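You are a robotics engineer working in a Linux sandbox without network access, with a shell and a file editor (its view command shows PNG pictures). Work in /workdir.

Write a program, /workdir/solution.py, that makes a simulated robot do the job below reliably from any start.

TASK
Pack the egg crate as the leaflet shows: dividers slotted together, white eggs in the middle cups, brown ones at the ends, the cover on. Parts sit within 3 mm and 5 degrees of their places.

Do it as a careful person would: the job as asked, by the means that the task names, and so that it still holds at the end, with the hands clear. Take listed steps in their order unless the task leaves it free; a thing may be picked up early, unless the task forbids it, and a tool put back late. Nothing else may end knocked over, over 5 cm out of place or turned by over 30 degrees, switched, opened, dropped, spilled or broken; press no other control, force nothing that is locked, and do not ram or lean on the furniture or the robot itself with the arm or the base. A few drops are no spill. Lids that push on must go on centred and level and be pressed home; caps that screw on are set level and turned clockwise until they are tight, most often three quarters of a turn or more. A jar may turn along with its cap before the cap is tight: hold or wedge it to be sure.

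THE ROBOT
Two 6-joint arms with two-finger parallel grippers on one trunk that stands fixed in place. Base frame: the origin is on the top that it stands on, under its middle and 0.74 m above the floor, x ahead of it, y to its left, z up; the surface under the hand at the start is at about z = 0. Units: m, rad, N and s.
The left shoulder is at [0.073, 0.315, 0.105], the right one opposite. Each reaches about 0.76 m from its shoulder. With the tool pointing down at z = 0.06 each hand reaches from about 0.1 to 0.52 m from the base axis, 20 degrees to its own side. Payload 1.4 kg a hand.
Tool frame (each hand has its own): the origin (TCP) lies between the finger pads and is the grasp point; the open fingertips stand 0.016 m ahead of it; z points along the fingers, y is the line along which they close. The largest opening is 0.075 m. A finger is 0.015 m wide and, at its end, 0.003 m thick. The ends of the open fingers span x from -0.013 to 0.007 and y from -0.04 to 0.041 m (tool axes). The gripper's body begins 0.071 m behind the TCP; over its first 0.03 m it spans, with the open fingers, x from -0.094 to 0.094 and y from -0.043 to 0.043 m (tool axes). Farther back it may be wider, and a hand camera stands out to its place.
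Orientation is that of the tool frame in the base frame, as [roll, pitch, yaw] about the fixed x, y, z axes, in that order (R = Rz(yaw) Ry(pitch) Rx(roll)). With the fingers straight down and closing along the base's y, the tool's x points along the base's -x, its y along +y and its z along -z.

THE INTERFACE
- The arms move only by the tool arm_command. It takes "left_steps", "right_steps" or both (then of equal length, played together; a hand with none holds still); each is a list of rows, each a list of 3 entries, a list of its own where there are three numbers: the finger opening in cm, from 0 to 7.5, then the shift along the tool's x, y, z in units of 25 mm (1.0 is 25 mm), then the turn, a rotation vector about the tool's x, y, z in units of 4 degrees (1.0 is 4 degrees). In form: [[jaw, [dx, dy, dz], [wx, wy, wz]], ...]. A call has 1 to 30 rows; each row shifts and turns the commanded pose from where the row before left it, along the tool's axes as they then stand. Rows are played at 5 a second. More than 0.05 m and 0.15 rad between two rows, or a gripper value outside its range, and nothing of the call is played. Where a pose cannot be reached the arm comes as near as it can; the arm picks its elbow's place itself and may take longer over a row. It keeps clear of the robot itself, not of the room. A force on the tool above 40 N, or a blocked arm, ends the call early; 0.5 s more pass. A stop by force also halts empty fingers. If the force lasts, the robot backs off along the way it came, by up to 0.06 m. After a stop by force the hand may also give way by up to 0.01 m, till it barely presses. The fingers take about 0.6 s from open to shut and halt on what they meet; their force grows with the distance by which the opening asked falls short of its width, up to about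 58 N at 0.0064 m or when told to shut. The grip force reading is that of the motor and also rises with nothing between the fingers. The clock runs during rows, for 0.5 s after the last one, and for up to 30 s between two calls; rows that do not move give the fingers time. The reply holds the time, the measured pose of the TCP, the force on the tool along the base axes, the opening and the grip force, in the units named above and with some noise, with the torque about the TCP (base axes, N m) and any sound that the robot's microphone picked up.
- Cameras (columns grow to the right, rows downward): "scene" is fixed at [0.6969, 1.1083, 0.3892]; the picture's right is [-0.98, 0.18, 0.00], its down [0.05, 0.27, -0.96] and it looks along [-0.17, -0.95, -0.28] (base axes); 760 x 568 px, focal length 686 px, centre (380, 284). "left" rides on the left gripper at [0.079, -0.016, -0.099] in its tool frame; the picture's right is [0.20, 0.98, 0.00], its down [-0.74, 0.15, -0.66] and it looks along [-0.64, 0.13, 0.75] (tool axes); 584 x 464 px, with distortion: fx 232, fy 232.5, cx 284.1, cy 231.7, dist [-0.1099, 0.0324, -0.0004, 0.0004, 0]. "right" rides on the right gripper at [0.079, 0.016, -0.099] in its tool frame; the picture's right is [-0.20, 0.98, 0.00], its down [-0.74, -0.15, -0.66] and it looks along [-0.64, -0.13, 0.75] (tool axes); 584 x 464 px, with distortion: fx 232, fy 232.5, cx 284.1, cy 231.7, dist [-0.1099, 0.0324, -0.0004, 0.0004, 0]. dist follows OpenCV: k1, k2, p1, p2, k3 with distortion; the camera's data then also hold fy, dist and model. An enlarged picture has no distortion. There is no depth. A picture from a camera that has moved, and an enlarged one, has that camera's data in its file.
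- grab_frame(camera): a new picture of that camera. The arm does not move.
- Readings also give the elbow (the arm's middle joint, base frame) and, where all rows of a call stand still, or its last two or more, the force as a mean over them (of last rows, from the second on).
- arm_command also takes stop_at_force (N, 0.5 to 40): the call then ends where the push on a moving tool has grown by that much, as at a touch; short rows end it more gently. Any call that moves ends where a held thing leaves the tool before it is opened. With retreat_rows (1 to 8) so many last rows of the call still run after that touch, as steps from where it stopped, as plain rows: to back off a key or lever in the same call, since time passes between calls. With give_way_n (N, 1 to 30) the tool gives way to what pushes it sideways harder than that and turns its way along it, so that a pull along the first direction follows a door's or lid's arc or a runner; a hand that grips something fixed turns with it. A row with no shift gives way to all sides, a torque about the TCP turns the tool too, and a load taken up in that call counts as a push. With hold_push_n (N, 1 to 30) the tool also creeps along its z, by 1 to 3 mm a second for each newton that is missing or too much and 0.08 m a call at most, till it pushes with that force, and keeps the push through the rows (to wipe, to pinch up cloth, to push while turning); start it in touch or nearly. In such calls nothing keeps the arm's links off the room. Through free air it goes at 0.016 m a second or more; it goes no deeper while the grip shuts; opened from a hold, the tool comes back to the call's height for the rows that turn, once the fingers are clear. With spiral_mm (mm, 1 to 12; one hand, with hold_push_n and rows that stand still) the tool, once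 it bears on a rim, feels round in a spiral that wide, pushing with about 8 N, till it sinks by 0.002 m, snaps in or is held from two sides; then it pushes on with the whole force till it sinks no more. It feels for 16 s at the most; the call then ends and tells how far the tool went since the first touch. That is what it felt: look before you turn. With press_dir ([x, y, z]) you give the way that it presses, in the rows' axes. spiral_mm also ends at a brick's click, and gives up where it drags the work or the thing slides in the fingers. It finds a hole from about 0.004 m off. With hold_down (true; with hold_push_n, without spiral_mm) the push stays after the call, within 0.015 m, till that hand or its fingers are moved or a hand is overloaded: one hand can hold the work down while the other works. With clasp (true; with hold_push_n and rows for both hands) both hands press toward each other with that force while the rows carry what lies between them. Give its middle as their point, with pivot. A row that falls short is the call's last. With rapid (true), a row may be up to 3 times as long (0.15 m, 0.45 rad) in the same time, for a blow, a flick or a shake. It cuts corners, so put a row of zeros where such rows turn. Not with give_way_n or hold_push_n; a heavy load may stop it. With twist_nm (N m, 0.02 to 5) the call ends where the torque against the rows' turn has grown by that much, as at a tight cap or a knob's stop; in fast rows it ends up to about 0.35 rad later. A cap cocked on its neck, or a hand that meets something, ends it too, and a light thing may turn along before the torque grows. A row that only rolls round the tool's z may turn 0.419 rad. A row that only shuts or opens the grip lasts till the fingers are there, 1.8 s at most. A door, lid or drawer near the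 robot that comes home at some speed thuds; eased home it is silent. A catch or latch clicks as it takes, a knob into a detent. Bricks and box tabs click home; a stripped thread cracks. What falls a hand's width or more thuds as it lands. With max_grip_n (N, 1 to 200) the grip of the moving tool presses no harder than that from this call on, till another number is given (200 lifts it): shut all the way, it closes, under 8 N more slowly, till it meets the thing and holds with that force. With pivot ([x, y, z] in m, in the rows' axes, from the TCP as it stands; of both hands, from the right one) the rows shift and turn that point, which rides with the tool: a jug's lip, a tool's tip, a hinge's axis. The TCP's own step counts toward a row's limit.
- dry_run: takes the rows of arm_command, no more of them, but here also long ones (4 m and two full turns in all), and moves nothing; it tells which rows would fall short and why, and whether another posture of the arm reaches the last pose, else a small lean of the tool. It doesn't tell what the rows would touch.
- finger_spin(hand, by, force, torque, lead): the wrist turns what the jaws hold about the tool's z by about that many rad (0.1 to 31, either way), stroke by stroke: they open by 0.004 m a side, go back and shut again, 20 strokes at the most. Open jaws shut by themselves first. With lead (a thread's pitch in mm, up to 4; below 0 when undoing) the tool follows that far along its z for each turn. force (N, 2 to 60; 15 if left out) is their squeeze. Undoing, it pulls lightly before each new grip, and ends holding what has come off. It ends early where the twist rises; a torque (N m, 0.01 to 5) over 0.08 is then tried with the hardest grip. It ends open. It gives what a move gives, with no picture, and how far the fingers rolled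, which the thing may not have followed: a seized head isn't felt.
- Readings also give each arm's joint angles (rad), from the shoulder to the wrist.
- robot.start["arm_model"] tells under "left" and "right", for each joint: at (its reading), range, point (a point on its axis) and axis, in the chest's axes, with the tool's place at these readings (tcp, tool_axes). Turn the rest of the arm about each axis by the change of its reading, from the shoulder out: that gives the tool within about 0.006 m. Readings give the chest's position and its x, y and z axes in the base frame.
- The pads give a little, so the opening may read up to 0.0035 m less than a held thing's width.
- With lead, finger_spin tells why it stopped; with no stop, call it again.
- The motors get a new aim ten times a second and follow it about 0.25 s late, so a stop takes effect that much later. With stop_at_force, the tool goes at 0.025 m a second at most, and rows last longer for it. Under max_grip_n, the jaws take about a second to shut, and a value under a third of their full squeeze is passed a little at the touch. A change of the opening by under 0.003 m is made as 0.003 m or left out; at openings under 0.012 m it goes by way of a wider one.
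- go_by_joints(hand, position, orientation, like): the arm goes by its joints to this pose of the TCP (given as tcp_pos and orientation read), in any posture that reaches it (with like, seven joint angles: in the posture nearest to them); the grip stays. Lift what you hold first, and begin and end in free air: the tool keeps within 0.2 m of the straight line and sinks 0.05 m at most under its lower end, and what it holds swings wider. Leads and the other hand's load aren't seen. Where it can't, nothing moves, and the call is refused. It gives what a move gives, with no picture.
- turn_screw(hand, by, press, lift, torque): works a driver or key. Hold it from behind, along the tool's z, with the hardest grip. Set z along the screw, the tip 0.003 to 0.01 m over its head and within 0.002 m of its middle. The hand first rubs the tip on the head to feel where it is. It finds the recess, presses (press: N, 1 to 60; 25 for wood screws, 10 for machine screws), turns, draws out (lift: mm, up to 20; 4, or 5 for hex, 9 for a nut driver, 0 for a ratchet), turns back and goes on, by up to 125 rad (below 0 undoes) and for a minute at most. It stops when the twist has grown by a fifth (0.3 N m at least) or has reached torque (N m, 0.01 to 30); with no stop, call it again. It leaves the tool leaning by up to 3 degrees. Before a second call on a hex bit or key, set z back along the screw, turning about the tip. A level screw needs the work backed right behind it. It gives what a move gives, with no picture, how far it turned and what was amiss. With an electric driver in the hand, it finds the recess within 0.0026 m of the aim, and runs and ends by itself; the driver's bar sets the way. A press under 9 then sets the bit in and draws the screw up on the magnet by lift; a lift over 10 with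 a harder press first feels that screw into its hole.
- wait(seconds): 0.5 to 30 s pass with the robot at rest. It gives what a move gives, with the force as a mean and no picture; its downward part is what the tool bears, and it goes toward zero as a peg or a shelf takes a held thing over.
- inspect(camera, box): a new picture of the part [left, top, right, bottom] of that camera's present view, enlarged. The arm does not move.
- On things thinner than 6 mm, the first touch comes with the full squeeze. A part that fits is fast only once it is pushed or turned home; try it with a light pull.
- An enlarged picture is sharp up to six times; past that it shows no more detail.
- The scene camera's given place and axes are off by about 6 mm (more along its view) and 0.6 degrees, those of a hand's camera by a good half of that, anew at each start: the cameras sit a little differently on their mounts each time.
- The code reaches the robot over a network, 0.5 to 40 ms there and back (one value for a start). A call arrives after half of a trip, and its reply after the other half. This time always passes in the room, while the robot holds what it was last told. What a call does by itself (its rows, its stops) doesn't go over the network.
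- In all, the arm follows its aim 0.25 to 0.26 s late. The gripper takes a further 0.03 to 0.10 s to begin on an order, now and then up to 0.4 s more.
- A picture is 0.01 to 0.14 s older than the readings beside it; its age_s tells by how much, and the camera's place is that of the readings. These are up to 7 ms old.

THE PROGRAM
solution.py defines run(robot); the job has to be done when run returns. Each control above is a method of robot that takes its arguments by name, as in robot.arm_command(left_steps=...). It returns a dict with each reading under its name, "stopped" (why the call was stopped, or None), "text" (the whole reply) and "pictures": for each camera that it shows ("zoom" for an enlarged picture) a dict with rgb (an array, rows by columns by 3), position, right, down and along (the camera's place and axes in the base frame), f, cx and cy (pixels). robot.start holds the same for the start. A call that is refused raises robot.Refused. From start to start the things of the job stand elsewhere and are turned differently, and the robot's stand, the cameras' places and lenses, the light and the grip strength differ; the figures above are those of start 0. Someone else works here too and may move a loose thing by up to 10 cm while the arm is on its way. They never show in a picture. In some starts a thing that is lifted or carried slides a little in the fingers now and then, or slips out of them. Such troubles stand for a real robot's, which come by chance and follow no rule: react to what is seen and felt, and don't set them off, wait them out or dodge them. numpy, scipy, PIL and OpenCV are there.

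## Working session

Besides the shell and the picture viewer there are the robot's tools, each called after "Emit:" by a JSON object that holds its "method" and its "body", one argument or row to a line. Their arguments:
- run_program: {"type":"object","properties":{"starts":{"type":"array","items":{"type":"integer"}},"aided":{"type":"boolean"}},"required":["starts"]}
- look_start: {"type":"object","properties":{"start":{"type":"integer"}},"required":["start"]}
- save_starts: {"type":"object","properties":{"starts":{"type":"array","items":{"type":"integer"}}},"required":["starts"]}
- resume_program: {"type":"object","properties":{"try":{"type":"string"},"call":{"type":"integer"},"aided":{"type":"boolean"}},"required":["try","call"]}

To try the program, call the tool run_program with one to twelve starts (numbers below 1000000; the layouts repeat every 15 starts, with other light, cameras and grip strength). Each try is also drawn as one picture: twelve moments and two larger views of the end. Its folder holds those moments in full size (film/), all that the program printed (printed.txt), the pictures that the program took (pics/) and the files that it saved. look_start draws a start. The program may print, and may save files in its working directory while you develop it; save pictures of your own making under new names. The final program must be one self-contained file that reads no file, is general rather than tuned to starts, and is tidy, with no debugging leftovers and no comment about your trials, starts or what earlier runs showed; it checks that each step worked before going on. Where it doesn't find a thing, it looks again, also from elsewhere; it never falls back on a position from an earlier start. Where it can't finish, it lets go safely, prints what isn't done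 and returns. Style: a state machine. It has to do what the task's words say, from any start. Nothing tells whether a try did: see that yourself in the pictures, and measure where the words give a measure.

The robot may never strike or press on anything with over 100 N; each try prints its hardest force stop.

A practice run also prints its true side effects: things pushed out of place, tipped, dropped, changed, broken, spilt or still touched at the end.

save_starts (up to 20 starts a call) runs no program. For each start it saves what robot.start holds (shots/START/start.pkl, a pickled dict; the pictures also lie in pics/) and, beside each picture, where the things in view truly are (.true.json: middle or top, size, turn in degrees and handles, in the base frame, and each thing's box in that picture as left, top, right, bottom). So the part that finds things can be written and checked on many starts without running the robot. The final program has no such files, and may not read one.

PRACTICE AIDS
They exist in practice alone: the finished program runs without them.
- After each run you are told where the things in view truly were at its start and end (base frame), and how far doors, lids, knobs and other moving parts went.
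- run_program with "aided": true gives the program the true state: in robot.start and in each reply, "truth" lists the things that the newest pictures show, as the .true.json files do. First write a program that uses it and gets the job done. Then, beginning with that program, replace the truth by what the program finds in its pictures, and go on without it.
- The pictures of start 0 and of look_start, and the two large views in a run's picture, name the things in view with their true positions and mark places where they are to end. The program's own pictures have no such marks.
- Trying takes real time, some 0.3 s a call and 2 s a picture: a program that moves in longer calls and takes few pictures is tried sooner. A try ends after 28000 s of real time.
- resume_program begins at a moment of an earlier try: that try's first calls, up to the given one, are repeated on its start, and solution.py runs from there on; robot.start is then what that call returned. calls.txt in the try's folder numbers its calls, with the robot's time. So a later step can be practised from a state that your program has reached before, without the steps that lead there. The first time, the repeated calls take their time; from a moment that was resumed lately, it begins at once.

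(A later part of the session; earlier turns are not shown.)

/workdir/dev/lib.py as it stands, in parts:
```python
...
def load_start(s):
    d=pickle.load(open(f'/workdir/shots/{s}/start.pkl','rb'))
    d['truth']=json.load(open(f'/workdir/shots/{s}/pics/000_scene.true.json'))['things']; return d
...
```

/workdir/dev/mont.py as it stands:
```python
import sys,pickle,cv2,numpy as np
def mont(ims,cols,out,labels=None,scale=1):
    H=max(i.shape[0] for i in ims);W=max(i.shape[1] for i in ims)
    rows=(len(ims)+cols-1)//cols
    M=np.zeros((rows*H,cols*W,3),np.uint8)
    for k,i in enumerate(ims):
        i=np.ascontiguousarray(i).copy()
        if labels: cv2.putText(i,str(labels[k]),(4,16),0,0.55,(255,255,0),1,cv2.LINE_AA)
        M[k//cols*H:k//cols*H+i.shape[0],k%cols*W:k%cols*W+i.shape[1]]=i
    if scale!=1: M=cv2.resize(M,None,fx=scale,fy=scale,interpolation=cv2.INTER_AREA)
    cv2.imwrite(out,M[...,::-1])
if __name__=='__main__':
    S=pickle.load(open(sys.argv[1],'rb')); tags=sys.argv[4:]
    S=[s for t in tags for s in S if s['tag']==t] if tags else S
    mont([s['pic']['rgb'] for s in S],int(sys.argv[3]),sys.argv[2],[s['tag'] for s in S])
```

```bash
cd /workdir; cat src/06_map.py src/07_arm.py src/08_world.py
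```

```text
# ---------------------------------------------------------------- the map

class Estimate:
    """A pose that the map keeps up to date."""

    def __init__(self, T, index):
        self.T, self.index = T, index


class Map:
    """A Kalman filter over the poses of the scene camera and the things, and the errors of the hands.

    A frame is anything with a pose `T` that follows from its list of `estimates`."""

    def __init__(self):
        self.cov, self.estimates = np.zeros((0, 0)), []

    def add(self, T, doubt):
        self.estimates.append(Estimate(T, slice(len(self.cov), len(self.cov) + 6)))
        self.cov = block_diag(self.cov, doubt)
        return self.estimates[-1]

    def fade(self, estimate, share, doubt):
        """Keeps this share of what is known about an estimate's error and adds new doubt."""
        self.cov[estimate.index] *= share
        self.cov[:, estimate.index] *= share
        self.cov[estimate.index, estimate.index] += doubt

    def jacobian(self, frame, origin):
        """How the frame, as seen from `origin`, moves with each estimate."""
        T, base = frame.T, origin.T
        J = np.zeros((6, len(self.cov)))
        for estimate in {*frame.estimates, *origin.estimates}:
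            kept = estimate.T
            for k, step in enumerate(1e-5 * np.eye(6)):
                estimate.T = nudged(kept, step)
                J[:, estimate.index.start + k] = gap(T, base @ inv(origin.T) @ frame.T) / 1e-5
            estimate.T = kept
        return J

    def doubt(self, frame, origin):
        J = self.jacobian(frame, origin)
        return J @ self.cov @ J.T + spread(0.1 * MM, 0.05 * DEG)

    def update(self, frame, origin, miss, noise):
        """Takes in that the frame, as seen from `origin`, lies off its estimate by `miss`."""
        J = self.jacobian(frame, origin)
        gain = np.linalg.solve(J @ self.cov @ J.T + noise, J @ self.cov).T
        self.cov -= gain @ J @ self.cov
        self.cov = (self.cov + self.cov.T) / 2
        step = gain @ miss
        for estimate in self.estimates:
            estimate.T = nudged(estimate.T, step[estimate.index])


class Table:
    """The frame of the things that stand by themselves."""
    T, estimates = np.eye(4), []


def resting(shift, yaw):
    """Doubt about a thing that stands flat."""
    return spread([shift, shift, 0.3 * MM], [0.1 * DEG, 0.1 * DEG, yaw])


class Thing:
    """A part of the scene. Its estimate is its pose on its `holder`: the table, another thing or a hand."""

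    def __init__(self, chart, name, shape, T, doubt, holder=Table):
        self.chart, self.name, self.shape, self.holder = chart, name, shape, holder
        self.estimate = chart.add(T, doubt)

    @property
    def T(self):
        return self.holder.T @ self.estimate.T

    @property
    def estimates(self):
        return [self.estimate, *self.holder.estimates]

    @property
    def at(self):
        return self.T[:3, 3]

    def body(self):
        return Body(self.shape, self.T)

    def put(self, holder, T, doubt):
        """Starts afresh from pose T on that holder, with the doubt along the holder's axes."""
        self.holder, self.estimate.T = holder, T
        self.chart.fade(self.estimate, 0, doubt)

    def loosen(self, doubt):
        """Adds doubt given along the base axes."""
        frame = np.kron(np.eye(2), self.holder.T[:3, :3])
        self.chart.fade(self.estimate, 1, frame.T @ doubt @ frame)


class SceneCamera:
    """The fixed camera, which sits a little off its given place."""

    def __init__(self, robot, chart):
        self.name, self.whole = "scene", View(robot.start["pictures"]["scene"])
        self.estimates = [chart.add(self.whole.T, spread(mm(6, 6, 9), 0.6 * DEG, self.whole.T[:3, :3]))]

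    @property
    def T(self):
        return self.estimates[0].T

    def took(self, view):
        view.camera, view.T = self, self.T
        return view


# ---------------------------------------------------------------- the arms

ROW_SHIFT, ROW_TURN = 25 * MM, 4 * DEG
POSTURE_DOUBT = spread(2.5 * MM, 0.7 * DEG)
PLAY = spread(0.3 * MM, 0.1 * DEG)


class Setback(Exception):
    """A step didn't work; the job looks at how things stand and tries again."""


def key_width(width):
    return round(width / (0.5 * MM)) * 0.5 * MM


def distance_between(A, B):
    d = gap(A, B)
    return math.hypot(np.linalg.norm(d[:3]), 0.25 * np.linalg.norm(d[3:]))


def eased(count):
    """Shares of a way for so many rows, slow at both ends."""
    speed = np.minimum(np.minimum(np.arange(count) + 0.5, count - np.arange(count) - 0.5), 2.0)
    return np.cumsum(speed) / speed.sum()


class HandCamera:
    """The camera on a gripper. Its mount is found from where the fingers show."""

    def __init__(self, arm, chart, picture):
        self.arm, self.name, self.whole = arm, arm.name, View(picture)
        self.given = inv(arm.read) @ self.whole.T
        self.mount = chart.add(self.given, spread(mm(3.5, 2.5, 3.5), 0.35 * DEG))
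        self.estimates = [self.mount, *arm.estimates]

    @property
    def T(self):
        return self.arm.T @ self.mount.T

    def took(self, view):
        self.arm.read = view.T @ inv(self.given)
        self.arm.drift()
        view.camera, view.T = self, self.T
        return view


class Arm:
    """One arm: `aim` is the pose commanded, `read` the pose read and `T` the true pose as far as it is known."""

    def __init__(self, robot, chart, name):
        self.robot, self.chart, self.name, self.side = robot, chart, name, SIDES[name]
        self.take(robot.start)
        self.aim = self.home = self.last_seen = self.read
        self.jaw, self.load = WIDEST, None
        self.steady = chart.add(np.eye(4), spread(5 * MM, np.array([2, 2, 3]) * DEG))
        self.varying = chart.add(np.eye(4), POSTURE_DOUBT)
        self.estimates = [self.steady, self.varying]
        self.camera = HandCamera(self, chart, robot.start["pictures"][name])

    def take(self, reply):
        R = Rotation.from_euler("xyz", reply[f"{self.name}_orientation"]).as_matrix()
        self.read = pose(R, reply[f"{self.name}_tcp_pos"])
        self.width, self.squeeze = reply[f"{self.name}_grip_width"], reply[f"{self.name}_grasp_force"]
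        self.force = np.array(reply[f"{self.name}_ft_force"])

    def true_for(self, read):
        T = read @ self.steady.T
        T[..., :3, :3] = self.varying.T[:3, :3] @ T[..., :3, :3]
        T[..., :3, 3] += self.varying.T[:3, 3]
        return T

    def read_for(self, true):
        T = np.array(true)
        T[..., :3, :3] = self.varying.T[:3, :3].T @ T[..., :3, :3]
        T[..., :3, 3] -= self.varying.T[:3, 3]
        return T @ inv(self.steady.T)

    @property
    def T(self):
        return self.true_for(self.read)

    @property
    def at(self):
        return self.T[:3, 3]

    def joints(self, true):
        return inverse_kinematics(self.read_for(true), self.side)

    def drift(self):
        """The part of the hand's error that goes with the posture is forgotten as the arm moves on."""
        way = distance_between(self.last_seen, self.read)
        if way > 0.3 * MM:
            share = math.exp(-0.5 * (way / 0.22) ** 2)
            self.varying.T = between(np.eye(4), self.varying.T, share)
            self.chart.fade(self.varying, share, (1 - share ** 2) * POSTURE_DOUBT + PLAY)
            self.last_seen = self.read

    def body(self):
        return Body(hand_shape(key_width(self.width), self.side), self.T)

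    def bodies(self):
        corners = forward_kinematics(np.nan_to_num(inverse_kinematics(self.read, self.side)), self.side)[1]
        return [self.body(), *(limb(a, b, LIMB_RADIUS) for a, b in zip(corners, corners[1:]))]

    # ---- moving

    def play(self, aims, **options):
        """Plays one row for each pose."""
        for first in range(0, len(aims), 30):
            rows = []
            for aim in aims[first:first + 30]:
                step = inv(self.aim) @ aim
                rows.append([self.jaw * 100, (step[:3, 3] / ROW_SHIFT).tolist(),
                             (turn_vector(step[:3, :3]) / ROW_TURN).tolist()])
                self.aim = aim
            reply = self.robot.arm_command(**{f"{self.name}_steps": rows}, **options)
            self.take(reply)
            if reply["stopped"] or distance_between(self.aim, self.read) > 40 * MM:
                self.aim = self.read
                raise Setback(f"the {self.name} arm stopped: {reply['stopped'] or 'it fell short'}")

    def shift(self, d, pace=20 * MM):
        """Shifts and turns the hand along a straight line, by the base axes."""
        way = max(np.linalg.norm(d[:3]) / pace, np.linalg.norm(d[3:]) / min(4 * pace, 0.12))
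        count = math.ceil(way) + (2 if way > 1 else 0)
        start = self.aim
        self.play([nudged(start, d * share) for share in eased(max(count, 1))] + [nudged(start, d)])

    def rise(self, height, pace=20 * MM):
        self.shift(np.r_[0, 0, height, 0, 0, 0], pace)

    def move(self, goal, pace=20 * MM):
        self.shift(gap(self.read, self.read_for(goal)), pace)

    def settle(self, goal, shift=0.8 * MM, tilt=0.4 * DEG, tries=5):
        """Works against friction and sag until the hand is at the goal; tells whether it got there."""
        for attempt in range(tries + 1):
            miss = gap(self.read, self.read_for(goal))
            if np.linalg.norm(miss[:3]) < shift and np.linalg.norm(miss[3:]) < tilt:
                return True
            if attempt == tries or np.linalg.norm(gap(self.read, self.aim)[:3]) > 15 * MM:
                return False
            self.shift(miss)

    def grip(self, width, force=200):
        self.jaw = width
        self.play([self.aim], max_grip_n=force)

    # ---- keeping clear

    def clearance(self, tools, width, bodies, load=None, cap=25 * MM):
        """For each true tool pose, how far the hand, the arm and these points of a load stay from the bodies."""
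        points = hand_points(key_width(width), self.side)
        points = points if load is None else np.vstack([points, load])
        points = points @ tools[:, :3, :3].swapaxes(1, 2) + tools[:, None, :3, 3]
        corners = forward_kinematics(np.nan_to_num(self.joints(tools)), self.side)[1]
        arm = np.concatenate([corners[:, 1:], *(corners[:, 2:3] * k + corners[:, 3:4] * (1 - k) for k in (0.25, 0.5, 0.75))], 1)
        result = np.minimum(np.minimum(points[..., 2].min(1), arm[..., 2].min(1) - LIMB_RADIUS), cap)
        for body in bodies:
            result = np.minimum(result, body.distance(points, cap).min(1))
            result = np.minimum(result, body.distance(arm, cap + LIMB_RADIUS).min(1) - LIMB_RADIUS)
        return result

    def load_points(self):
        if self.load is not None:
            points = self.load.shape.points
            return apply(self.load.estimate.T, points[::len(points) // 250 + 1])

    def routes(self, start, goal):
        """Lists of postures that lead from one to the other, the short ones first."""
        def raised(q):
            T = forward_kinematics(q, self.side)[0]
            lifted = [inverse_kinematics(shifted(T, Z * h), self.side) for h in mm(25, 50, 90)]
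            return lifted + [q + (0, -up, fold, pitch, 0, 0) for up, fold, pitch in
                             ((0.15, 0, 0), (0.3, 0, 0), (0.3, 0.2, 0.2), (0.55, 0.2, 0), (0.8, 0.6, 0), (1.0, 0.5, -0.3))]

        def usable(postures):
            return [[]] + [[q] for q in postures if slack(q) > 0.02]

        routes = [[start, *a, *b, goal] for a in usable(raised(start)) for b in usable(raised(goal))]
        routes += [[start, *a, goal] for a in usable(raised((start + goal) / 2))[1:]]
        routes += [[start, *a, *b, goal] for a, b in zip(*(usable(q + DRAWS[k::8] * 0.35 - (0, 0.3, 0, 0, 0, 0))
                                                           for k, q in enumerate((start, goal))))]
        return sorted(routes, key=lambda route: np.linalg.norm(np.diff(route, axis=0) * (1, 1.3, 1, 0.5, 0.4, 0.3), axis=1).sum())

    def travel(self, goal, bodies, margin=15 * MM, pace=38 * MM):
        """Goes to a true pose along a way that keeps clear of the bodies."""
        start, end = inverse_kinematics(self.read, self.side), self.joints(goal)
        if min(slack(start) + 0.2, slack(end)) < 0:
            raise Setback(f"a pose is out of the {self.name} arm's reach")
        for route in self.routes(start, end):
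            postures = np.vstack([start, *(np.linspace(a, b, math.ceil(np.abs(b - a).max() / 0.025) + 2)[1:]
                                           for a, b in zip(route, route[1:]))])
            tools = forward_kinematics(postures, self.side)[0]
            turns = np.linalg.norm(turn_vector(tools[1:, :3, :3] @ tools[:-1, :3, :3].swapaxes(1, 2)), axis=1)
            way = np.r_[0, np.cumsum(np.maximum(np.linalg.norm(np.diff(tools[:, :3, 3], axis=0), axis=1), 0.3 * turns))]
            room = self.clearance(self.true_for(tools), max(self.width, self.jaw), bodies, self.load_points())
            need = np.minimum(room[0] + 0.2 * way, room[-1] + 0.2 * (way[-1] - way)) - 2 * MM
            if (room >= np.minimum(need, margin)).all():
                stops = eased(math.ceil(way[-1] / pace) + 2) * way[-1]
                aims = forward_kinematics(np.column_stack([np.interp(stops, way, q) for q in postures.T]), self.side)[0]
                lag = gap(self.read, self.aim)
                return self.play([nudged(aim, lag * max(0, 0.75 - k / 4)) for k, aim in enumerate(aims)] + [aims[-1]])
        raise Setback(f"the {self.name} arm finds no free way")


# ---------------------------------------------------------------- the scene

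FIT_DOUBT = spread(0.15 * MM, 0.06 * DEG)


class World:
    """The robot, its cameras and the things that it knows of."""

    def __init__(self, robot):
        self.robot, self.chart = robot, Map()
        self.scene = SceneCamera(robot, self.chart)
        self.arms = [Arm(robot, self.chart, name) for name in SIDES]
        self.things = []

    def add(self, name, shape, T, doubt, holder=Table):
        self.things.append(Thing(self.chart, name, shape, T, doubt, holder))
        return self.things[-1]

    def contents(self, thing):
        return [other for other in self.things if other.holder is thing]

    def obstacles(self, arm, *but):
        """What this arm and its load must keep clear of."""
        bodies = [thing.body() for thing in self.things if thing is not arm.load and thing not in but]
        return bodies + TRUNK + [body for other in self.arms if other is not arm for body in other.bodies()]

    def picture(self, camera, frames=(), margin=20 * MM):
        """A new view; with frames, enlarged to show just these."""
        if frames:
            whole = copy.copy(camera.whole)
            whole.T = camera.T
            pixels = whole.project(np.vstack([apply(frame.T, frame.body().shape.corners) for frame in frames]))
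            size = np.array([whole.width, whole.height])
            low, high = np.clip(pixels.min(0), 0, size), np.clip(pixels.max(0), 0, size)
            half = size / 2 * np.clip(((high - low + 2 * margin * whole.scale(frames[0].at)) / size).max(), 1 / 6, 1)
            middle = np.clip((low + high) / 2, half, size - half)
            box = [int(value) for value in (*(middle - half), *(middle + half))]
            picture = self.robot.inspect(camera=camera.name, box=box)["pictures"]["zoom"]
        else:
            picture = self.robot.grab_frame(camera=camera.name)["pictures"][camera.name]
        return camera.took(View(picture))

    def occluders(self, view, *but):
        bodies = [thing.body() for thing in self.things if thing not in but] + TRUNK
        for arm in self.arms:
            if arm.camera is not view.camera:
                bodies += arm.bodies()
            elif arm not in but:
                bodies.append(arm.body())
        return bodies

    def search(self, view, frame, extra=0.0):
        """Finds a thing or a hand in a view, within its doubt and this much more."""
        view.T = view.camera.T
        doubt = self.chart.doubt(frame, view.camera) + extra
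        body, contents = frame.body(), [] if frame in self.arms else self.contents(frame)
        others = self.occluders(view, frame, *contents)
        if not contents:
            return search_pose(view, body, doubt, others)
        parts = [Body(part.shape, part.estimate.T) for part in contents]
        T = search_pose(view, Body(Group([Body(body.shape, np.eye(4)), *parts]), body.T), doubt, others).T
        others += [Body(part.shape, T @ part.T) for part in parts]
        return fit_pose(view, Body(body.shape, T), 2 * doubt, others, reaches=(2, 1.5), anchor=body.T)

    def accept(self, view, frame, fit):
        """Enters a fit into the map."""
        noise = np.linalg.inv(fit.info + np.linalg.inv(spread(0.1, 1.0)))
        miss = gap(frame.T, fit.T) + noise @ fit.pull
        self.chart.update(frame, view.camera, miss, 9 * noise + FIT_DOUBT)
        view.T = view.camera.T

    def observe(self, view, frame, least=0.55, extra=0.0):
        """Measures a thing or a hand in a view; tells whether it is there."""
        fit = self.search(view, frame, extra)
        if fit.support < least or fit.count < 15:
            return False
        if np.any(extra):
            frame.loosen(extra)
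        self.accept(view, frame, fit)
        return True
```

```bash
cd /workdir; cat dev/hooks.py dev/exp8.py dev/lib.py dev/build.sh dev/vm.py
```

```text
# ======== DEV HOOKS
import pickle as _pk, time as _tm
np.set_printoptions(precision=2,suppress=True,linewidth=170)
def fmt(d): return '('+' '.join(f'{x*1e3:.1f}' for x in d[:3])+' | '+' '.join(f'{x/DEG:.2f}' for x in d[3:])+')'
def truth_T(th,z=0): return flat(th['centre'][0],th['centre'][1],th['yaw']*DEG,z)
import builtins as _bi
_LOG=open('log.txt','w')
def print(*a,**k): _bi.print(*a,**k,file=_LOG,flush=True)
_N=[0]; OBS=[]; CASES=[]; LAST={}
import sys as _sys, types as _ty
_m=_ty.ModuleType('sol'); _sys.modules['sol']=_m
for _c in (Shape,EggShape,Group,Body): _c.__module__='sol'; setattr(_m,_c.__name__,_c)
_vinit=View.__init__
def _vinit2(self,picture): _vinit(self,picture); self.picture=picture; self.truth=LAST.get('truth')
View.__init__=_vinit2
class Spy:
    def __init__(s,r): s.r=r; s.start=r.start; s.Refused=r.Refused; s.n=0
    def __getattr__(s,k):
        def f(**a):
            out=getattr(s.r,k)(**a); s.n+=1; LAST['n']=s.n
            if out.get('truth'): LAST['any']=out['truth']
            if out.get('pictures'): LAST['truth']=out.get('truth')
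            for key in out:
                if any(x in key for x in('sound','heard','reach','short','microphone')): print('   !!',key,out[key])
            return out
        return f
def true_things(name=''):
    t=LAST.get('truth') or []
    t=t['things'] if isinstance(t,dict) else t
    return [x for x in t if name in x['name']]
def dev_run(body):
    def run(robot):
        try: body(Spy(robot))
        finally: _pk.dump(OBS,open('obs.pkl','wb')); _pk.dump(CASES,open('cases.pkl','wb'))
    return run
def _draw(view,body,others):
    e=Edges(view,body,others)
    if not hasattr(view,'canvas'): view.canvas=view.rgb.copy()
    if not len(e): return
    px=view.project(apply(body.T,e.points)); f,m=e.search(body.T,1.5,0.6)
    for p,q,mm_ in zip(px,f,m):
        ok=mm_>0.4 and np.linalg.norm(p-q)<1.05
        cv2.circle(view.canvas,(int(p[0]*16),int(p[1]*16)),11,(0,255,0) if ok else (255,0,0),-1,cv2.LINE_AA,4)
_search=World.search
def _search2(self,view,frame,extra=0.0):
    fit=_search(self,view,frame,extra)
    if not hasattr(view,'n'): _N[0]+=1; view.n=_N[0]
    b=frame.body()
    print(f'   see v{view.n} {view.camera.name} {frame.name}: s{fit.support:.2f} n{fit.count} {fmt(gap(b.T,fit.T))}')
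    _draw(view,Body(b.shape,fit.T),self.occluders(view,frame))
    cv2.imwrite(f'v{view.n:03d}.jpg',view.canvas[...,::-1],[1,92])
    CASES.append(dict(n=view.n,cam=view.camera.name,pic=view.picture,VT=view.T.copy(),name=frame.name,body=b,fit=fit.T,s=fit.support,doubt=self.chart.doubt(frame,view.camera)+extra,others=self.occluders(view,frame),held=getattr(frame,'holder',None) in self.arms,truth=getattr(view,'truth',None)))
    if fit.info is not None and hasattr(view.camera,'arm'):
        a=view.camera.arm
        OBS.append(dict(v=view.n,name=frame.name,arm=a.name,read=a.read,aim=a.aim,mount=view.camera.mount.T,rel=inv(view.T)@fit.T,s=fit.support,n=fit.count,load=a.load and a.load.name))
    return fit
World.search=_search2
_play=Arm.play
VERB=[1]
def _play2(self,aims,**o):
    try: _play(self,aims,**o)
    finally:
        if VERB[0]: print(f'      {self.name[0]} {len(aims)}r at {self.at*1e3} lag {fmt(gap(self.read,self.aim))} F{self.force} w{self.width*1e3:.1f} g{self.squeeze}')
Arm.play=_play2
def truth_world(robot):
    "things from the truth with some noise"
    w=World(robot); tr={}
    for t in robot.start['truth']['scene']['things'] if isinstance(robot.start['truth'],dict) and 'scene' in robot.start['truth'] else (robot.start['truth']['things'] if isinstance(robot.start['truth'],dict) else robot.start['truth']):
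        tr.setdefault(t['name'],[]).append(t)
    R=resting(5*MM,1.5*DEG)
    w.crate=w.add('crate',CRATE,truth_T(tr['egg crate'][0],CRATE_FEET),R)
    w.cover=w.add('cover',COVER,truth_T(tr['crate cover'][0]),R)
    w.leaflet=w.add('leaflet',LEAFLET,truth_T(tr['leaflet'][0]),R)
    L=truth_T(tr['long divider'][0]); c=np.mean([t['centre'] for t in tr['long divider']+tr['short divider']],0)
    if (L[:3,3]-c)@L[:3,1]<0: L=L@flat(0,0,math.pi)
    w.rack=w.add('rack',RACK,L@flat(0,-45*MM,0),R)
    w.dividers=[w.add(k,DIVIDER[k],S,spread(mm(1,.4,.2),np.array([1.5,.1,.5])*DEG),w.rack) for k,S in RACK_SLOTS]
    eggs=[(t['name'].split()[0],t) for k in('brown hen egg','white hen egg') for t in tr[k]]
    on=[t for k,t in eggs if abs(t['centre'][2]-0.038)<0.002]; best=None
    for cup in BOARD_CUPS:
        B=truth_T(on[0])@flat(-cup[0],-cup[1],0); P=apply(B,BOARD_CUPS)
        n=sum(np.linalg.norm(P-t['centre'],axis=1).min()<0.004 for t in on)
        if best is None or n>best[0]: best=(n,B)
    w.board=w.add('board',BOARD,best[1],R); w.eggs=[]
    for k,t in eggs:
        if t in on:
            P=apply(w.board.T,BOARD_CUPS); i=np.linalg.norm(P-t['centre'],axis=1).argmin()
            w.eggs.append(w.add(k,EGG[k],pose(p=BOARD_CUPS[i]),spread(.5*MM,1*DEG),w.board))
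        else: w.eggs.append(w.add(k,EGG[k],pose(p=t['centre']),spread(4*MM,10*DEG)))
    return w

def divider_grips(kind):
    grips,costs=[],[]
    for flip in (0,math.pi):
        for tilt in np.arange(-10,46,5)*DEG:
            for x in mm(0,-8,8,-15,15,-22,22):
                R=down(flip,tilt); tip=np.array([x,0,DIVIDER_HEIGHT-17*MM+5*MM*abs(math.sin(tilt))])
                grips.append(pose(R,tip-R@[0,0,TIP])); costs.append(abs(tilt)+abs(x)*8)
    return np.array(grips),np.array(costs)
def choose(w,arm,thing,grips,costs,targets,wide,lift=45*MM):
    obst=w.obstacles(arm,thing); opts=[]
    pick=thing.T@grips
    up=pose(p=Z*lift)
    s0=np.minimum(slack(arm.joints(pick)),slack(arm.joints(up@pick)))
    for t in targets:
        s=np.minimum(s0,np.minimum(slack(arm.joints(t@grips)),slack(arm.joints(up@t@grips))))
        opts+=[(costs[i]+2*max(0,0.4-s[i]),i,t) for i in np.flatnonzero(s>0.08)]
    for c,i,t in sorted(opts,key=lambda o:o[0]):
        cl=arm.clearance(np.array([pick[i],t@grips[i]]),wide,obst)
        if cl.min()>0.5*MM: print('grip',i,c,cl*1e3); return grips[i],t
    raise Setback('no grip')
def tr():
    t=LAST.get('any') or []; t=t['things'] if isinstance(t,dict) else t
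    c=[x for x in t if 'egg crate' in x['name']]
    return [(x['name'][0],x['centre'][2],x['tilt']) for x in t if 'divider' in x['name'] and c and np.linalg.norm(np.array(c[0]['centre'])-x['centre'])<0.06],[(x['centre'][:2],x['yaw']) for x in c]
def true_rel(load,crate,slot):
    t=LAST.get('any') or []; t=t['things'] if isinstance(t,dict) else t
    c=[x for x in t if 'egg crate' in x['name']]; mid=apply(load.T,Z*13*MM)
    d=[x for x in t if load.name+' divider' in x['name'] and np.linalg.norm(mid-x['centre'])<0.025]
    if not c or not d: return np.full(3,np.nan)
    R=(crate.T@slot)[:3,:3]
    return ((mid-crate.at)-(np.array(d[0]['centre'])-np.array([*c[0]['centre'][:2],CRATE_FEET])))@R*1e3
def wiggle(arm,place,mode,w,slot,tries=14):
    load=arm.load; L=HALF_LENGTH[load.name]; hs=[]; errs=[]; blocked=0; lag=1*MM; target=place; stuck=False; touch=None
    push=(2.5*MM,3.5*MM)[mode]
    while blocked<tries and len(hs)<60:
        rel=inv(place)@load.T; height=rel[2,3]; hs.append(round(height*1e3)); errs.append(true_rel(load,w.crate,slot))
        print('   wig',fmt(gap(np.eye(4),rel)),arm.force[2],f'lag {lag*1e3:.1f}',errs[-1],tr()[0],stuck)
        if height<2.5*MM: return hs,np.nanmean(errs,0)
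        new=target
        if stuck:
            blocked+=1; touch=height if touch is None else max(0.5*(touch+height),touch-0.3*MM)
            d=DRAWS[blocked,:3]*min(blocked/8,1)*mm(.9,.5,.35); new=place@flat(d[0],d[1],d[2]/L)
            goal=touch-push
        else: goal=max(height-(6*MM if height>23*MM or height<9*MM else push),-1*MM)
        miss=0.5*gap(load.T,target)+gap(target,new); target=new; miss[2]=0
        aim=nudged(arm.aim,gap(arm.T,nudged(load.T,miss)@inv(load.estimate.T))); aim[2,3]=arm.read[2,3]+goal-height-lag
        arm.play([shifted(aim,Z*h*12*MM) for h in((1,1,1,.6,.3,0,0) if stuck else(.1,0,0))])
        now=(inv(place)@load.T)[2,3]
        stuck=bool(now-goal>push*0.55 and now<18.5*MM)
        if not stuck and now>18*MM: lag+=0.7*(now-goal)
        if stuck and now<10*MM and arm.force[2]<1.5: lag+=1*MM; stuck=False
    return hs+['FAIL'],np.nanmean(errs,0)
def body(robot):
    w=truth_world(robot); arm=w.arms[0]; VERB[0]=0; res=[]; rng=np.random.default_rng(1)
    v=w.scene.took(View(robot.start['pictures']['scene']))
    for t in (w.crate,w.cover,w.rack,w.board): w.observe(v,t)
    v=arm.camera.took(View(robot.start['pictures']['left'])); w.observe(v,arm)
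    for n,d in enumerate(w.dividers[:2]):
        slot=CRATE_SLOTS[n][1]
        G,t=choose(w,arm,d,*divider_grips(d.name),[w.crate.T@slot@flat(0,0,a,0*MM) for a in(0,math.pi)],12*MM)
        slot=inv(w.crate.T)@t
        arm.jaw=22*MM
        arm.travel(shifted(d.T@G,Z*35*MM),w.obstacles(arm))
        v=w.picture(arm.camera); w.observe(v,w.rack); w.observe(v,arm); w.observe(v,d)
        arm.move(d.T@G); arm.settle(d.T@G,1.5*MM,0.6*DEG,3)
        v=w.picture(arm.camera); w.observe(v,w.rack); w.observe(v,d)
        arm.grip(0)
        H=inv(arm.T)@d.T; H[:3,:3]=swing(H[:3,1],Y*np.sign(H[1,1]))@H[:3,:3]; H[1,3]=0; d.put(arm,H,spread(mm(1,.3,1),np.array([.6,.7,.3])*DEG)); arm.load=d
        print('width',arm.width); arm.rise(40*MM); print('width',arm.width)
        v=w.picture(arm.camera,[d]); w.observe(v,d,0.4)
        goal=lambda h: shifted(w.crate.T@slot,Z*h)@inv(d.estimate.T)
        top=19*MM if n==0 else 26*MM
        arm.travel(goal(top+20*MM),w.obstacles(arm))
        v=w.picture(arm.camera); w.observe(v,w.crate)
        for trial in range(10):
            mode=trial%2
            arm.move(goal(top+5*MM)); arm.settle(goal(top+5*MM),1.5*MM,0.4*DEG,2)
            v=w.picture(arm.camera); w.crate.loosen(resting(1*MM,.3*DEG)); w.observe(v,w.crate); w.observe(v,d,0.4)
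            b=rng.normal(size=3)*.5 if trial%2==0 else b
            hs,err=wiggle(arm,w.crate.T@slot,mode,w,slot)
            res.append((d.name,mode,err.round(1),' '.join(map(str,hs)),tr()[0])); open('res.txt','w').write('\n'.join(' '.join(map(str,r)) for r in res)+'\n')
            if trial>=5 and hs[-1]!='FAIL' or trial==9: break
            arm.aim=arm.read; arm.rise(top+5*MM,5*MM)
            if hs[-1]=='FAIL' and n==0:
                side=shifted(goal(22*MM),(w.crate.T@slot)[:3,1]*7*MM); arm.move(side); arm.settle(side,1.5*MM,.3*DEG,2); arm.rise(-19*MM,4*MM); print('level',arm.force,fmt(gap(np.eye(4),inv(w.crate.T@slot)@d.T)),tr()); arm.rise(22*MM); print(tr())
        arm.grip(12*MM); arm.load=None; d.put(w.crate,slot,spread(mm(.6,.4,.3),np.array([1.5,.2,.3])*DEG)); arm.rise(45*MM)
    open('res.txt','w').write('\n'.join(' '.join(map(str,r)) for r in res)+'\n')
run=dev_run(body)
import glob,pickle,json,sys,time
for _f in sorted(glob.glob('/workdir/src/0*.py')):
    exec(compile(open(_f).read(),_f,'exec'))
sys.path.insert(0,'/workdir/dev')
from mont import mont
np.set_printoptions(precision=3,suppress=True,linewidth=170)
def load_shots(run): return {s['tag']:s for s in pickle.load(open(glob.glob(f'/workdir/runs/{run:03d}_*/shots.pkl')[0],'rb'))}
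def draw(view,bodies,k=1,others=(),crop=None,found=True):
    im=cv2.resize(view.rgb,None,fx=k,fy=k,interpolation=cv2.INTER_CUBIC) if k!=1 else view.rgb.copy()
    for b in bodies:
        e=Edges(view,b,[o for o in list(bodies)+list(others) if o is not b])
        if not len(e): continue
        px=view.project(apply(b.T,e.points)); f,m=e.search(b.T,1.5,0.6)
        for p,q,mm in zip(px,f,m):
            ok=mm>0.4 and np.linalg.norm(p-q)<1.05
            c=(p+0.5)*k-0.5
            cv2.circle(im,(int(c[0]*16),int(c[1]*16)),14,(0,255,0) if ok else (255,0,0),-1,cv2.LINE_AA,4)
    if crop: im=im[crop[1]*k:crop[3]*k,crop[0]*k:crop[2]*k]
    return im
def truth_T(th,z=0): return flat(th['centre'][0],th['centre'][1],th['yaw']*DEG,z)
def fmt(d): return f'{np.round(d[:3]*1e3,1)}mm {np.round(d[3:]/DEG,2)}deg'
def calibrate(make,par,items,prior,fixed=(),rounds=4,others=lambda it:(),verbose=True):
    """items: list of dict(view,T). Bundle-adjust shape parameters."""
    names=[k for k in par if k not in fixed]
    for rnd in range(rounds):
        sh=make(**par); shs=[make(**{**par,k:par[k]+0.002}) for k in names]
        n=len(names); H=np.eye(n)/3**2; g=np.zeros(n)
        for it in items:
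            v=it['view']
            f=fit_pose([v],Body(sh,it['T']),prior,others(it),reaches=(4,2,1.5) if rnd<2 else (2,1.5)); it['T']=T=f.T; it['fit']=f
            e=Edges(v,Body(sh,T),others(it)); reach=[5,3,2,1.5,1.5,1.5,1.5,1.5][rnd]
            px,m=e.search(T,reach,0.6); miss,J=e.linearised(T,px)
            eye=apply(inv(T),v.eye); p0=v.project(apply(T,e.points))
            Js=np.column_stack([((v.project(apply(T,s.edges(eye)[0][e.index]))-p0)*e.across).sum(1)/0.002 if len(s.edges(eye)[0])==len(sh.edges(eye)[0]) else np.zeros(len(e)) for s in shs])
            w=m/(1+(miss/(0.5*reach))**2)**2/0.6**2
            A=J.T@(J*w[:,None])+prior; B=J.T@(Js*w[:,None]); C=Js.T@(Js*w[:,None])
            H+=C-B.T@np.linalg.solve(A,B); g+=Js.T@(w*miss)-B.T@np.linalg.solve(A,J.T@(w*miss))
        d=np.linalg.solve(H,g); sd=np.sqrt(np.diag(np.linalg.inv(H)))
        for k,x in zip(names,d): par[k]+=x
    if verbose:
        print({k:f'{par[k]:.2f}±{s:.2f}' for k,s in zip(names,sd)})
        print([f"{it['fit'].support:.2f}/{it['fit'].misfit:.2f}" for it in items])
    return par
def load_pic(path):
    d=json.load(open(path[:-4]+'.json')); d={k:(np.array(v) if isinstance(v,list) else v) for k,v in d.items()}
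    d['rgb']=cv2.imread(path)[...,::-1].copy(); return d
def reading(r,h): return pose(Rotation.from_euler('xyz',r[h+'_orientation']).as_matrix(),r[h+'_tcp_pos'])
def load_start(s):
    d=pickle.load(open(f'/workdir/shots/{s}/start.pkl','rb'))
    d['truth']=json.load(open(f'/workdir/shots/{s}/pics/000_scene.true.json'))['things']; return d
def render(view,bodies,step=2):
    u,v=np.meshgrid(np.arange(0,view.width,step),np.arange(0,view.height,step)); px=np.c_[u.ravel(),v.ravel()]
    d,n,s,i=cast_all(bodies,view.eye,view.rays(px))
    return i.reshape(u.shape),n.reshape(u.shape+(3,))
def outline(view,bodies,im=None):
    i,n=render(view,bodies,1); im=view.rgb.copy() if im is None else im
    e=np.zeros(i.shape,bool); e[1:]|=i[1:]!=i[:-1]; e[:,1:]|=i[:,1:]!=i[:,:-1]
    im[e]=(0,255,0); return im
import types as _ty
_m=_ty.ModuleType('sol'); sys.modules['sol']=_m
for _c in (Shape,EggShape,Group,Body): setattr(_m,_c.__name__,_c)
def load_cases(run,start=None):
    C=[]
    for f in sorted(glob.glob(f'/workdir/runs/{run:03d}_start{"*" if start is None else start}/cases.pkl')):
        views={}
        for c in pickle.load(open(f,'rb')): c['run']=f.split('/')[-2]; C.append(c)
    return C
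def case_view(c):
    v=View(c['pic']); v.T=c['VT']; return v
#!/bin/sh
# usage: build.sh [extra dev files]
cd /workdir; cat src/[01]*.py "$@" > solution.py; python3 -m py_compile solution.py && wc -l solution.py
import sys,glob,cv2
sys.path.insert(0,'/workdir/dev')
from mont import mont
# vm.py run[_start] cols scale n n n
a=sys.argv[1].split('_'); d=sorted(glob.glob(f'/workdir/runs/{int(a[0]):03d}_start{a[1] if len(a)>1 else "*"}'))[0]; ns=[int(x) for x in sys.argv[4:]]
ims=[cv2.imread(f'{d}/v{n:03d}.jpg')[...,::-1] for n in ns]
ims=[i if i.shape[1]==584 else cv2.resize(i,(584,436),interpolation=cv2.INTER_AREA) for i in ims]
mont(ims,int(sys.argv[2]),'/workdir/v/a.png',ns,float(sys.argv[3]))
```

```bash
cd /workdir; cat dev/exp7.py dev/t6.py
```

```text
def divider_grips(kind):
    grips,costs=[],[]
    for flip in (0,math.pi):
        for tilt in np.arange(-10,46,5)*DEG:
            for x in mm(0,-8,8,-15,15,-22,22):
                R=down(flip,tilt); tip=np.array([x,0,DIVIDER_HEIGHT-17*MM+5*MM*abs(math.sin(tilt))])
                grips.append(pose(R,tip-R@[0,0,TIP])); costs.append(abs(tilt)+abs(x)*8)
    return np.array(grips),np.array(costs)
def choose(w,arm,thing,grips,costs,targets,wide,lift=45*MM):
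    obst=w.obstacles(arm,thing); opts=[]
    pick=thing.T@grips
    up=pose(p=Z*lift)
    s0=np.minimum(slack(arm.joints(pick)),slack(arm.joints(up@pick)))
    for t in targets:
        s=np.minimum(s0,np.minimum(slack(arm.joints(t@grips)),slack(arm.joints(up@t@grips))))
        opts+=[(costs[i]+2*max(0,0.4-s[i]),i,t) for i in np.flatnonzero(s>0.08)]
    for c,i,t in sorted(opts,key=lambda o:o[0]):
        cl=arm.clearance(np.array([pick[i],t@grips[i]]),wide,obst)
        if cl.min()>1.5*MM: print('grip',i,c,cl*1e3); return grips[i],t
    raise Setback('no grip')

def peck(arm,place,depth,tries,lift=7*MM):
    load=arm.load; reach,blocked,sank=6*MM,0,1
    for k in range(tries):
        miss=gap(load.T,place); height=-miss[2]
        print('   peck',k,fmt(gap(np.eye(4),inv(place)@load.T)),arm.force[2],'reach',reach)
        if height<depth: return True
        stuck=sank<1.5*MM
        if stuck:
            blocked+=1; reach+=1.2*MM*(arm.force[2]<1.5 and reach<10*MM)-1*MM*(arm.force[2]>4)
        if blocked>3: miss[:2]+=DRAWS[k,:2]*0.7*MM
        miss*=0.6; miss[2]=0
        turned=nudged(load.T,miss)@inv(load.estimate.T)
        aim=nudged(arm.aim,gap(arm.T,turned)); aim[2,3]=arm.read[2,3]-reach
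        arm.play([shifted(aim,Z*h*(reach+3*MM)) for h in((1,1,.6,.3,0,0) if stuck else(.2,0,0))])
        sank=height+gap(load.T,place)[2]
    return False

ALPHAS=np.arange(-70,131,10)*DEG
def egg_holds():
    return np.array([[pose(R,Z*3.5*MM-R@mm(-3.5,0,8)) for R in (down(h*15*DEG,a) for h in range(24))] for a in ALPHAS])
def hold_costs(w,arm,egg,T,width):
    H=(T@HOLDS).reshape(-1,4,4); s=np.minimum(slack(arm.joints(H)),slack(arm.joints(pose(p=Z*45*MM)@H)))
    cost=np.full(len(H),np.inf); ok=np.flatnonzero(s>0.06)
    if len(ok):
        cl=arm.clearance(H[ok],width,w.obstacles(arm,egg),cap=8*MM)
        cost[ok]=np.where(cl>0.5*MM,(8*MM-cl)*100+2*np.maximum(0,0.4-s[ok])+0.15*np.abs(arm.joints(H[ok])[:,5]),np.inf)
    return cost.reshape(len(ALPHAS),-1)
HOLDS=egg_holds()
def tilt_of(T): return T[:2,2]/DEG
def body(robot):
    w=truth_world(robot); arm=w.arms[0]; VERB[0]=0
    v=w.scene.took(View(robot.start['pictures']['scene']))
    for t in (w.crate,w.cover,w.rack,w.board): w.observe(v,t)
    v=arm.camera.took(View(robot.start['pictures']['left'])); w.observe(v,arm)
    for n,d in enumerate(w.dividers):
        slot=CRATE_SLOTS[n][1]
        G,t=choose(w,arm,d,*divider_grips(d.name),[w.crate.T@slot@flat(0,0,a,5*MM) for a in(0,math.pi)],14*MM)
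        slot=inv(w.crate.T)@t@flat(0,0,0,-5*MM)
        arm.jaw=22*MM
        arm.travel(shifted(d.T@G,Z*35*MM),w.obstacles(arm))
        v=w.picture(arm.camera); w.observe(v,w.rack); w.observe(v,arm); w.observe(v,d)
        arm.move(d.T@G); arm.settle(d.T@G,1.5*MM,0.6*DEG,3)
        v=w.picture(arm.camera); w.observe(v,w.rack); w.observe(v,d)
        arm.grip(0)
        H=inv(arm.T)@d.T; H[:3,:3]=swing(H[:3,1],Y*np.sign(H[1,1]))@H[:3,:3]; H[1,3]=0; d.put(arm,H,spread(mm(1,.3,1),np.array([.6,.7,.3])*DEG)); arm.load=d
        arm.rise(40*MM)
        v=w.picture(arm.camera,[d]); w.observe(v,d,0.4)
        goal=lambda h: shifted(w.crate.T@slot,Z*h)@inv(d.estimate.T)
        top=16*MM if n==0 else 26*MM
        arm.travel(goal(top+20*MM),w.obstacles(arm))
        v=w.picture(arm.camera); w.observe(v,w.crate)
        for rnd in range(4):
            arm.move(goal(top+5*MM)); arm.settle(goal(top+5*MM),1.5*MM,0.4*DEG,2)
            v=w.picture(arm.camera); w.observe(v,w.crate); w.observe(v,d,0.4)
            if peck(arm,w.crate.T@slot,6*MM,16): break
            arm.rise(15*MM)
        arm.grip(14*MM); arm.load=None; d.put(w.crate,slot,spread(mm(.6,.4,.3),np.array([1.5,.2,.3])*DEG)); arm.rise(45*MM)
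        v=w.picture(arm.camera); w.observe(v,w.crate); w.observe(v,d)
    free={'white':[2,3],'brown':[0,1,4,5]}
    for n,e in enumerate(sorted(w.eggs,key=lambda e:e.name!='white')):
        cup=pose(p=CRATE_CUPS[free[e.name].pop(0)])
        a=hold_costs(w,arm,e,e.T,58*MM); b=hold_costs(w,arm,e,w.crate.T@cup,52*MM)
        i=(a.min(1)+b.min(1)+np.abs(ALPHAS)).argmin(); G=HOLDS[i,a[i].argmin()]; P=HOLDS[i,b[i].argmin()]
        print('EGG',n,e.name,ALPHAS[i]/DEG,a[i].min(),b[i].min())
        arm.jaw=58*MM
        arm.travel(shifted(e.T@G,Z*45*MM),w.obstacles(arm))
        v=w.picture(arm.camera); w.observe(v,w.board); w.observe(v,e)
        arm.move(e.T@G); arm.settle(e.T@G,1.2*MM,0.8*DEG,3)
        v=w.picture(arm.camera); w.observe(v,w.board); w.observe(v,e)
        arm.settle(e.T@G,1.2*MM,0.8*DEG,2); print('at grip',fmt(gap(np.eye(4),inv(arm.T)@e.T@G)))
        arm.grip(0,(8,12,16)[n%3]); print('w',arm.width,arm.squeeze)
        H=inv(arm.T)@e.T; e.put(arm,H,spread(1.5*MM,3*DEG)); arm.load=e
        arm.rise(45*MM); print('w',arm.width,arm.squeeze)
        v=w.picture(arm.camera,[e]); w.observe(v,e); print('held',tilt_of(e.T),[t['tilt'] for t in true_things('egg') if t['centre'][2]>0.06])
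        v=w.picture(w.scene,[e]); w.observe(v,e); print('held',tilt_of(e.T))
        slot=cup@P@inv(G)
        goal=lambda h: shifted(w.crate.T@slot,Z*h)@inv(e.estimate.T)
        arm.travel(goal(45*MM),w.obstacles(arm))
        v=w.picture(arm.camera); w.observe(v,w.crate)
        arm.move(goal(8*MM)); arm.settle(goal(8*MM),1.2*MM,0.6*DEG,2)
        v=w.picture(arm.camera); w.observe(v,w.crate); w.observe(v,e)
        for k in range(3):
            miss=gap(e.T,w.crate.T@slot); print('   put',fmt(-miss),arm.force[2]); miss[2]=0
            aim=nudged(arm.aim,miss*0.6); aim[2,3]=arm.read[2,3]-6.5*MM; arm.play([between(arm.aim,aim,.5),aim,aim])
        print('   put',fmt(-gap(e.T,w.crate.T@slot)),arm.force[2])
        arm.rise(3*MM)
        arm.grip(52*MM); arm.load=None; e.put(w.crate,cup,spread(1*MM,4*DEG)); arm.rise(45*MM)
        v=w.picture(arm.camera); w.observe(v,w.crate); w.observe(v,e)
        print('placed',tilt_of(e.T),[(t['tilt'],t['centre']) for t in true_things('hen') if np.linalg.norm(e.at-t['centre'])<0.025])
        v=w.picture(w.scene,[e]); w.observe(v,e); print('placed',tilt_of(e.T))
run=dev_run(body)
from lib import *
def pinch(tip,heading,tilt):
    R=down(heading,tilt); return pose(R,tip+Z*(5.3*MM*math.sin(tilt) if tilt>0 else -7*MM*math.sin(tilt))-R[:,2]*TIP)
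def cover_grips():
    out=[]
    for tilt in np.arange(-20,71,5)*DEG:
        for flip in (0,math.pi):
            F=flat(0,0,flip)
            for x in mm(0,-12,-24,12): out.append(('handle',x,tilt,F@pinch(np.array([x+6*MM*math.sin(tilt),0,74*MM]),0,tilt),36*MM))
            for x in mm(-55,-70,-82,55,70): out.append(('mid',x,tilt,F@pinch(np.array([x+8*MM*math.sin(tilt),0,60*MM]),0,tilt),46*MM))
            for s in(-1,1):
                for x in mm(0,-25,-50,-70,-82): out.append(('side',x,tilt,F@pinch(np.array([x+8*MM*math.sin(tilt),s*63.5*MM,58*MM]),0,tilt),42*MM))
                for y in mm(-36,-30,-24,30,38): out.append(('end',y,tilt,F@pinch(np.array([s*101.5*MM,y,54*MM]),math.pi/2,tilt),26*MM))
    return out
G=cover_grips(); cov=Body(COVER,np.eye(4))
ok=[]
for g in G:
    P=apply(g[3],hand_points(key_width(g[4]),1)); c=min(cov.distance(P,.02).min(),P[:,2].min())
    if c>3*MM: ok.append(g)
print(len(G),len(ok),{k:max(round(g[2]/DEG) for g in ok if g[0]==k) for k in('handle','mid','side','end')})
A=np.array([g[3] for g in ok])
def best(T):
    q=inverse_kinematics(T@A,1); q2=inverse_kinematics(pose(p=Z*.06)@T@A,1); s=np.minimum(slack(q),slack(q2))
    r=''
    for k in('handle','mid','side','end'):
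        c=[(abs(g[2])+abs(g[1])*4,g,x) for g,x in zip(ok,s) if g[0]==k and x>0.2]
        if c: _,g,x=min(c,key=lambda a:a[0]); r+=f' {k}(x{g[1]*1e3:.0f} t{g[2]/DEG:.0f})'
    return r
for s in range(15):
    cv=[t for t in load_start(s)['truth'] if 'cover' in t['name']][0]; print(s,best(truth_T(cv)))
for r in(.72,.76,.8):
    for y in range(0,91,15): print(r,y,best(flat(.06+r,.3,y*DEG)))
```

View /workdir/start0/pics/000_scene.png

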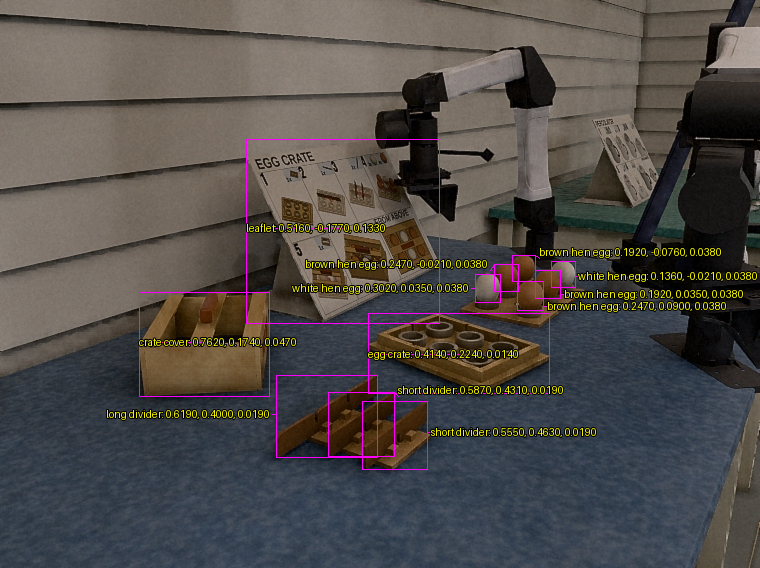

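Emit:
{"method": "save_starts", "body": {
  "starts": [15,16,17,18,19,20,21,22,23,24,25,26,27,28,29]
}}

```text
shots/15: start.pkl, pics/000_scene.true.json, pics/000_right.true.json, pics/000_left.true.json
shots/16: start.pkl, pics/000_scene.true.json, pics/000_right.true.json, pics/000_left.true.json
shots/17: start.pkl, pics/000_scene.true.json, pics/000_right.true.json, pics/000_left.true.json
shots/18: start.pkl, pics/000_scene.true.json, pics/000_right.true.json, pics/000_left.true.json
shots/19: start.pkl, pics/000_scene.true.json, pics/000_right.true.json, pics/000_left.true.json
start 20: the simulator could not run this start; take another
shots/21: start.pkl, pics/000_scene.true.json, pics/000_right.true.json, pics/000_left.true.json
shots/22: start.pkl, pics/000_scene.true.json, pics/000_right.true.json, pics/000_left.true.json
shots/23: start.pkl, pics/000_scene.true.json, pics/000_right.true.json, pics/000_left.true.json
shots/24: start.pkl, pics/000_scene.true.json, pics/000_right.true.json, pics/000_left.true.json
shots/25: start.pkl, pics/000_scene.true.json, pics/000_right.true.json, pics/000_left.true.json
shots/26: start.pkl, pics/000_scene.true.json, pics/000_right.true.json, pics/000_left.true.json
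shots/27: start.pkl, pics/000_scene.true.json, pics/000_right.true.json, pics/000_left.true.json
shots/28: start.pkl, pics/000_scene.true.json, pics/000_right.true.json, pics/000_left.true.json
shots/29: start.pkl, pics/000_scene.true.json, pics/000_right.true.json, pics/000_left.true.json
```

```bash
cd /workdir; cat dev/mont.py; cat > dev/t7.py <<'E'
from lib import *
ims=[load_start(s)['pictures']['scene']['rgb'] for s in range(15)]
mont(ims,4,'/workdir/v/a.png',list(range(15)),0.62)
E
cd dev && python3 t7.py
```

```text
import sys,pickle,cv2,numpy as np
def mont(ims,cols,out,labels=None,scale=1):
    H=max(i.shape[0] for i in ims);W=max(i.shape[1] for i in ims)
    rows=(len(ims)+cols-1)//cols
    M=np.zeros((rows*H,cols*W,3),np.uint8)
    for k,i in enumerate(ims):
        i=np.ascontiguousarray(i).copy()
        if labels: cv2.putText(i,str(labels[k]),(4,16),0,0.55,(255,255,0),1,cv2.LINE_AA)
        M[k//cols*H:k//cols*H+i.shape[0],k%cols*W:k%cols*W+i.shape[1]]=i
    if scale!=1: M=cv2.resize(M,None,fx=scale,fy=scale,interpolation=cv2.INTER_AREA)
    cv2.imwrite(out,M[...,::-1])
if __name__=='__main__':
    S=pickle.load(open(sys.argv[1],'rb')); tags=sys.argv[4:]
    S=[s for t in tags for s in S if s['tag']==t] if tags else S
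    mont([s['pic']['rgb'] for s in S],int(sys.argv[3]),sys.argv[2],[s['tag'] for s in S])
```

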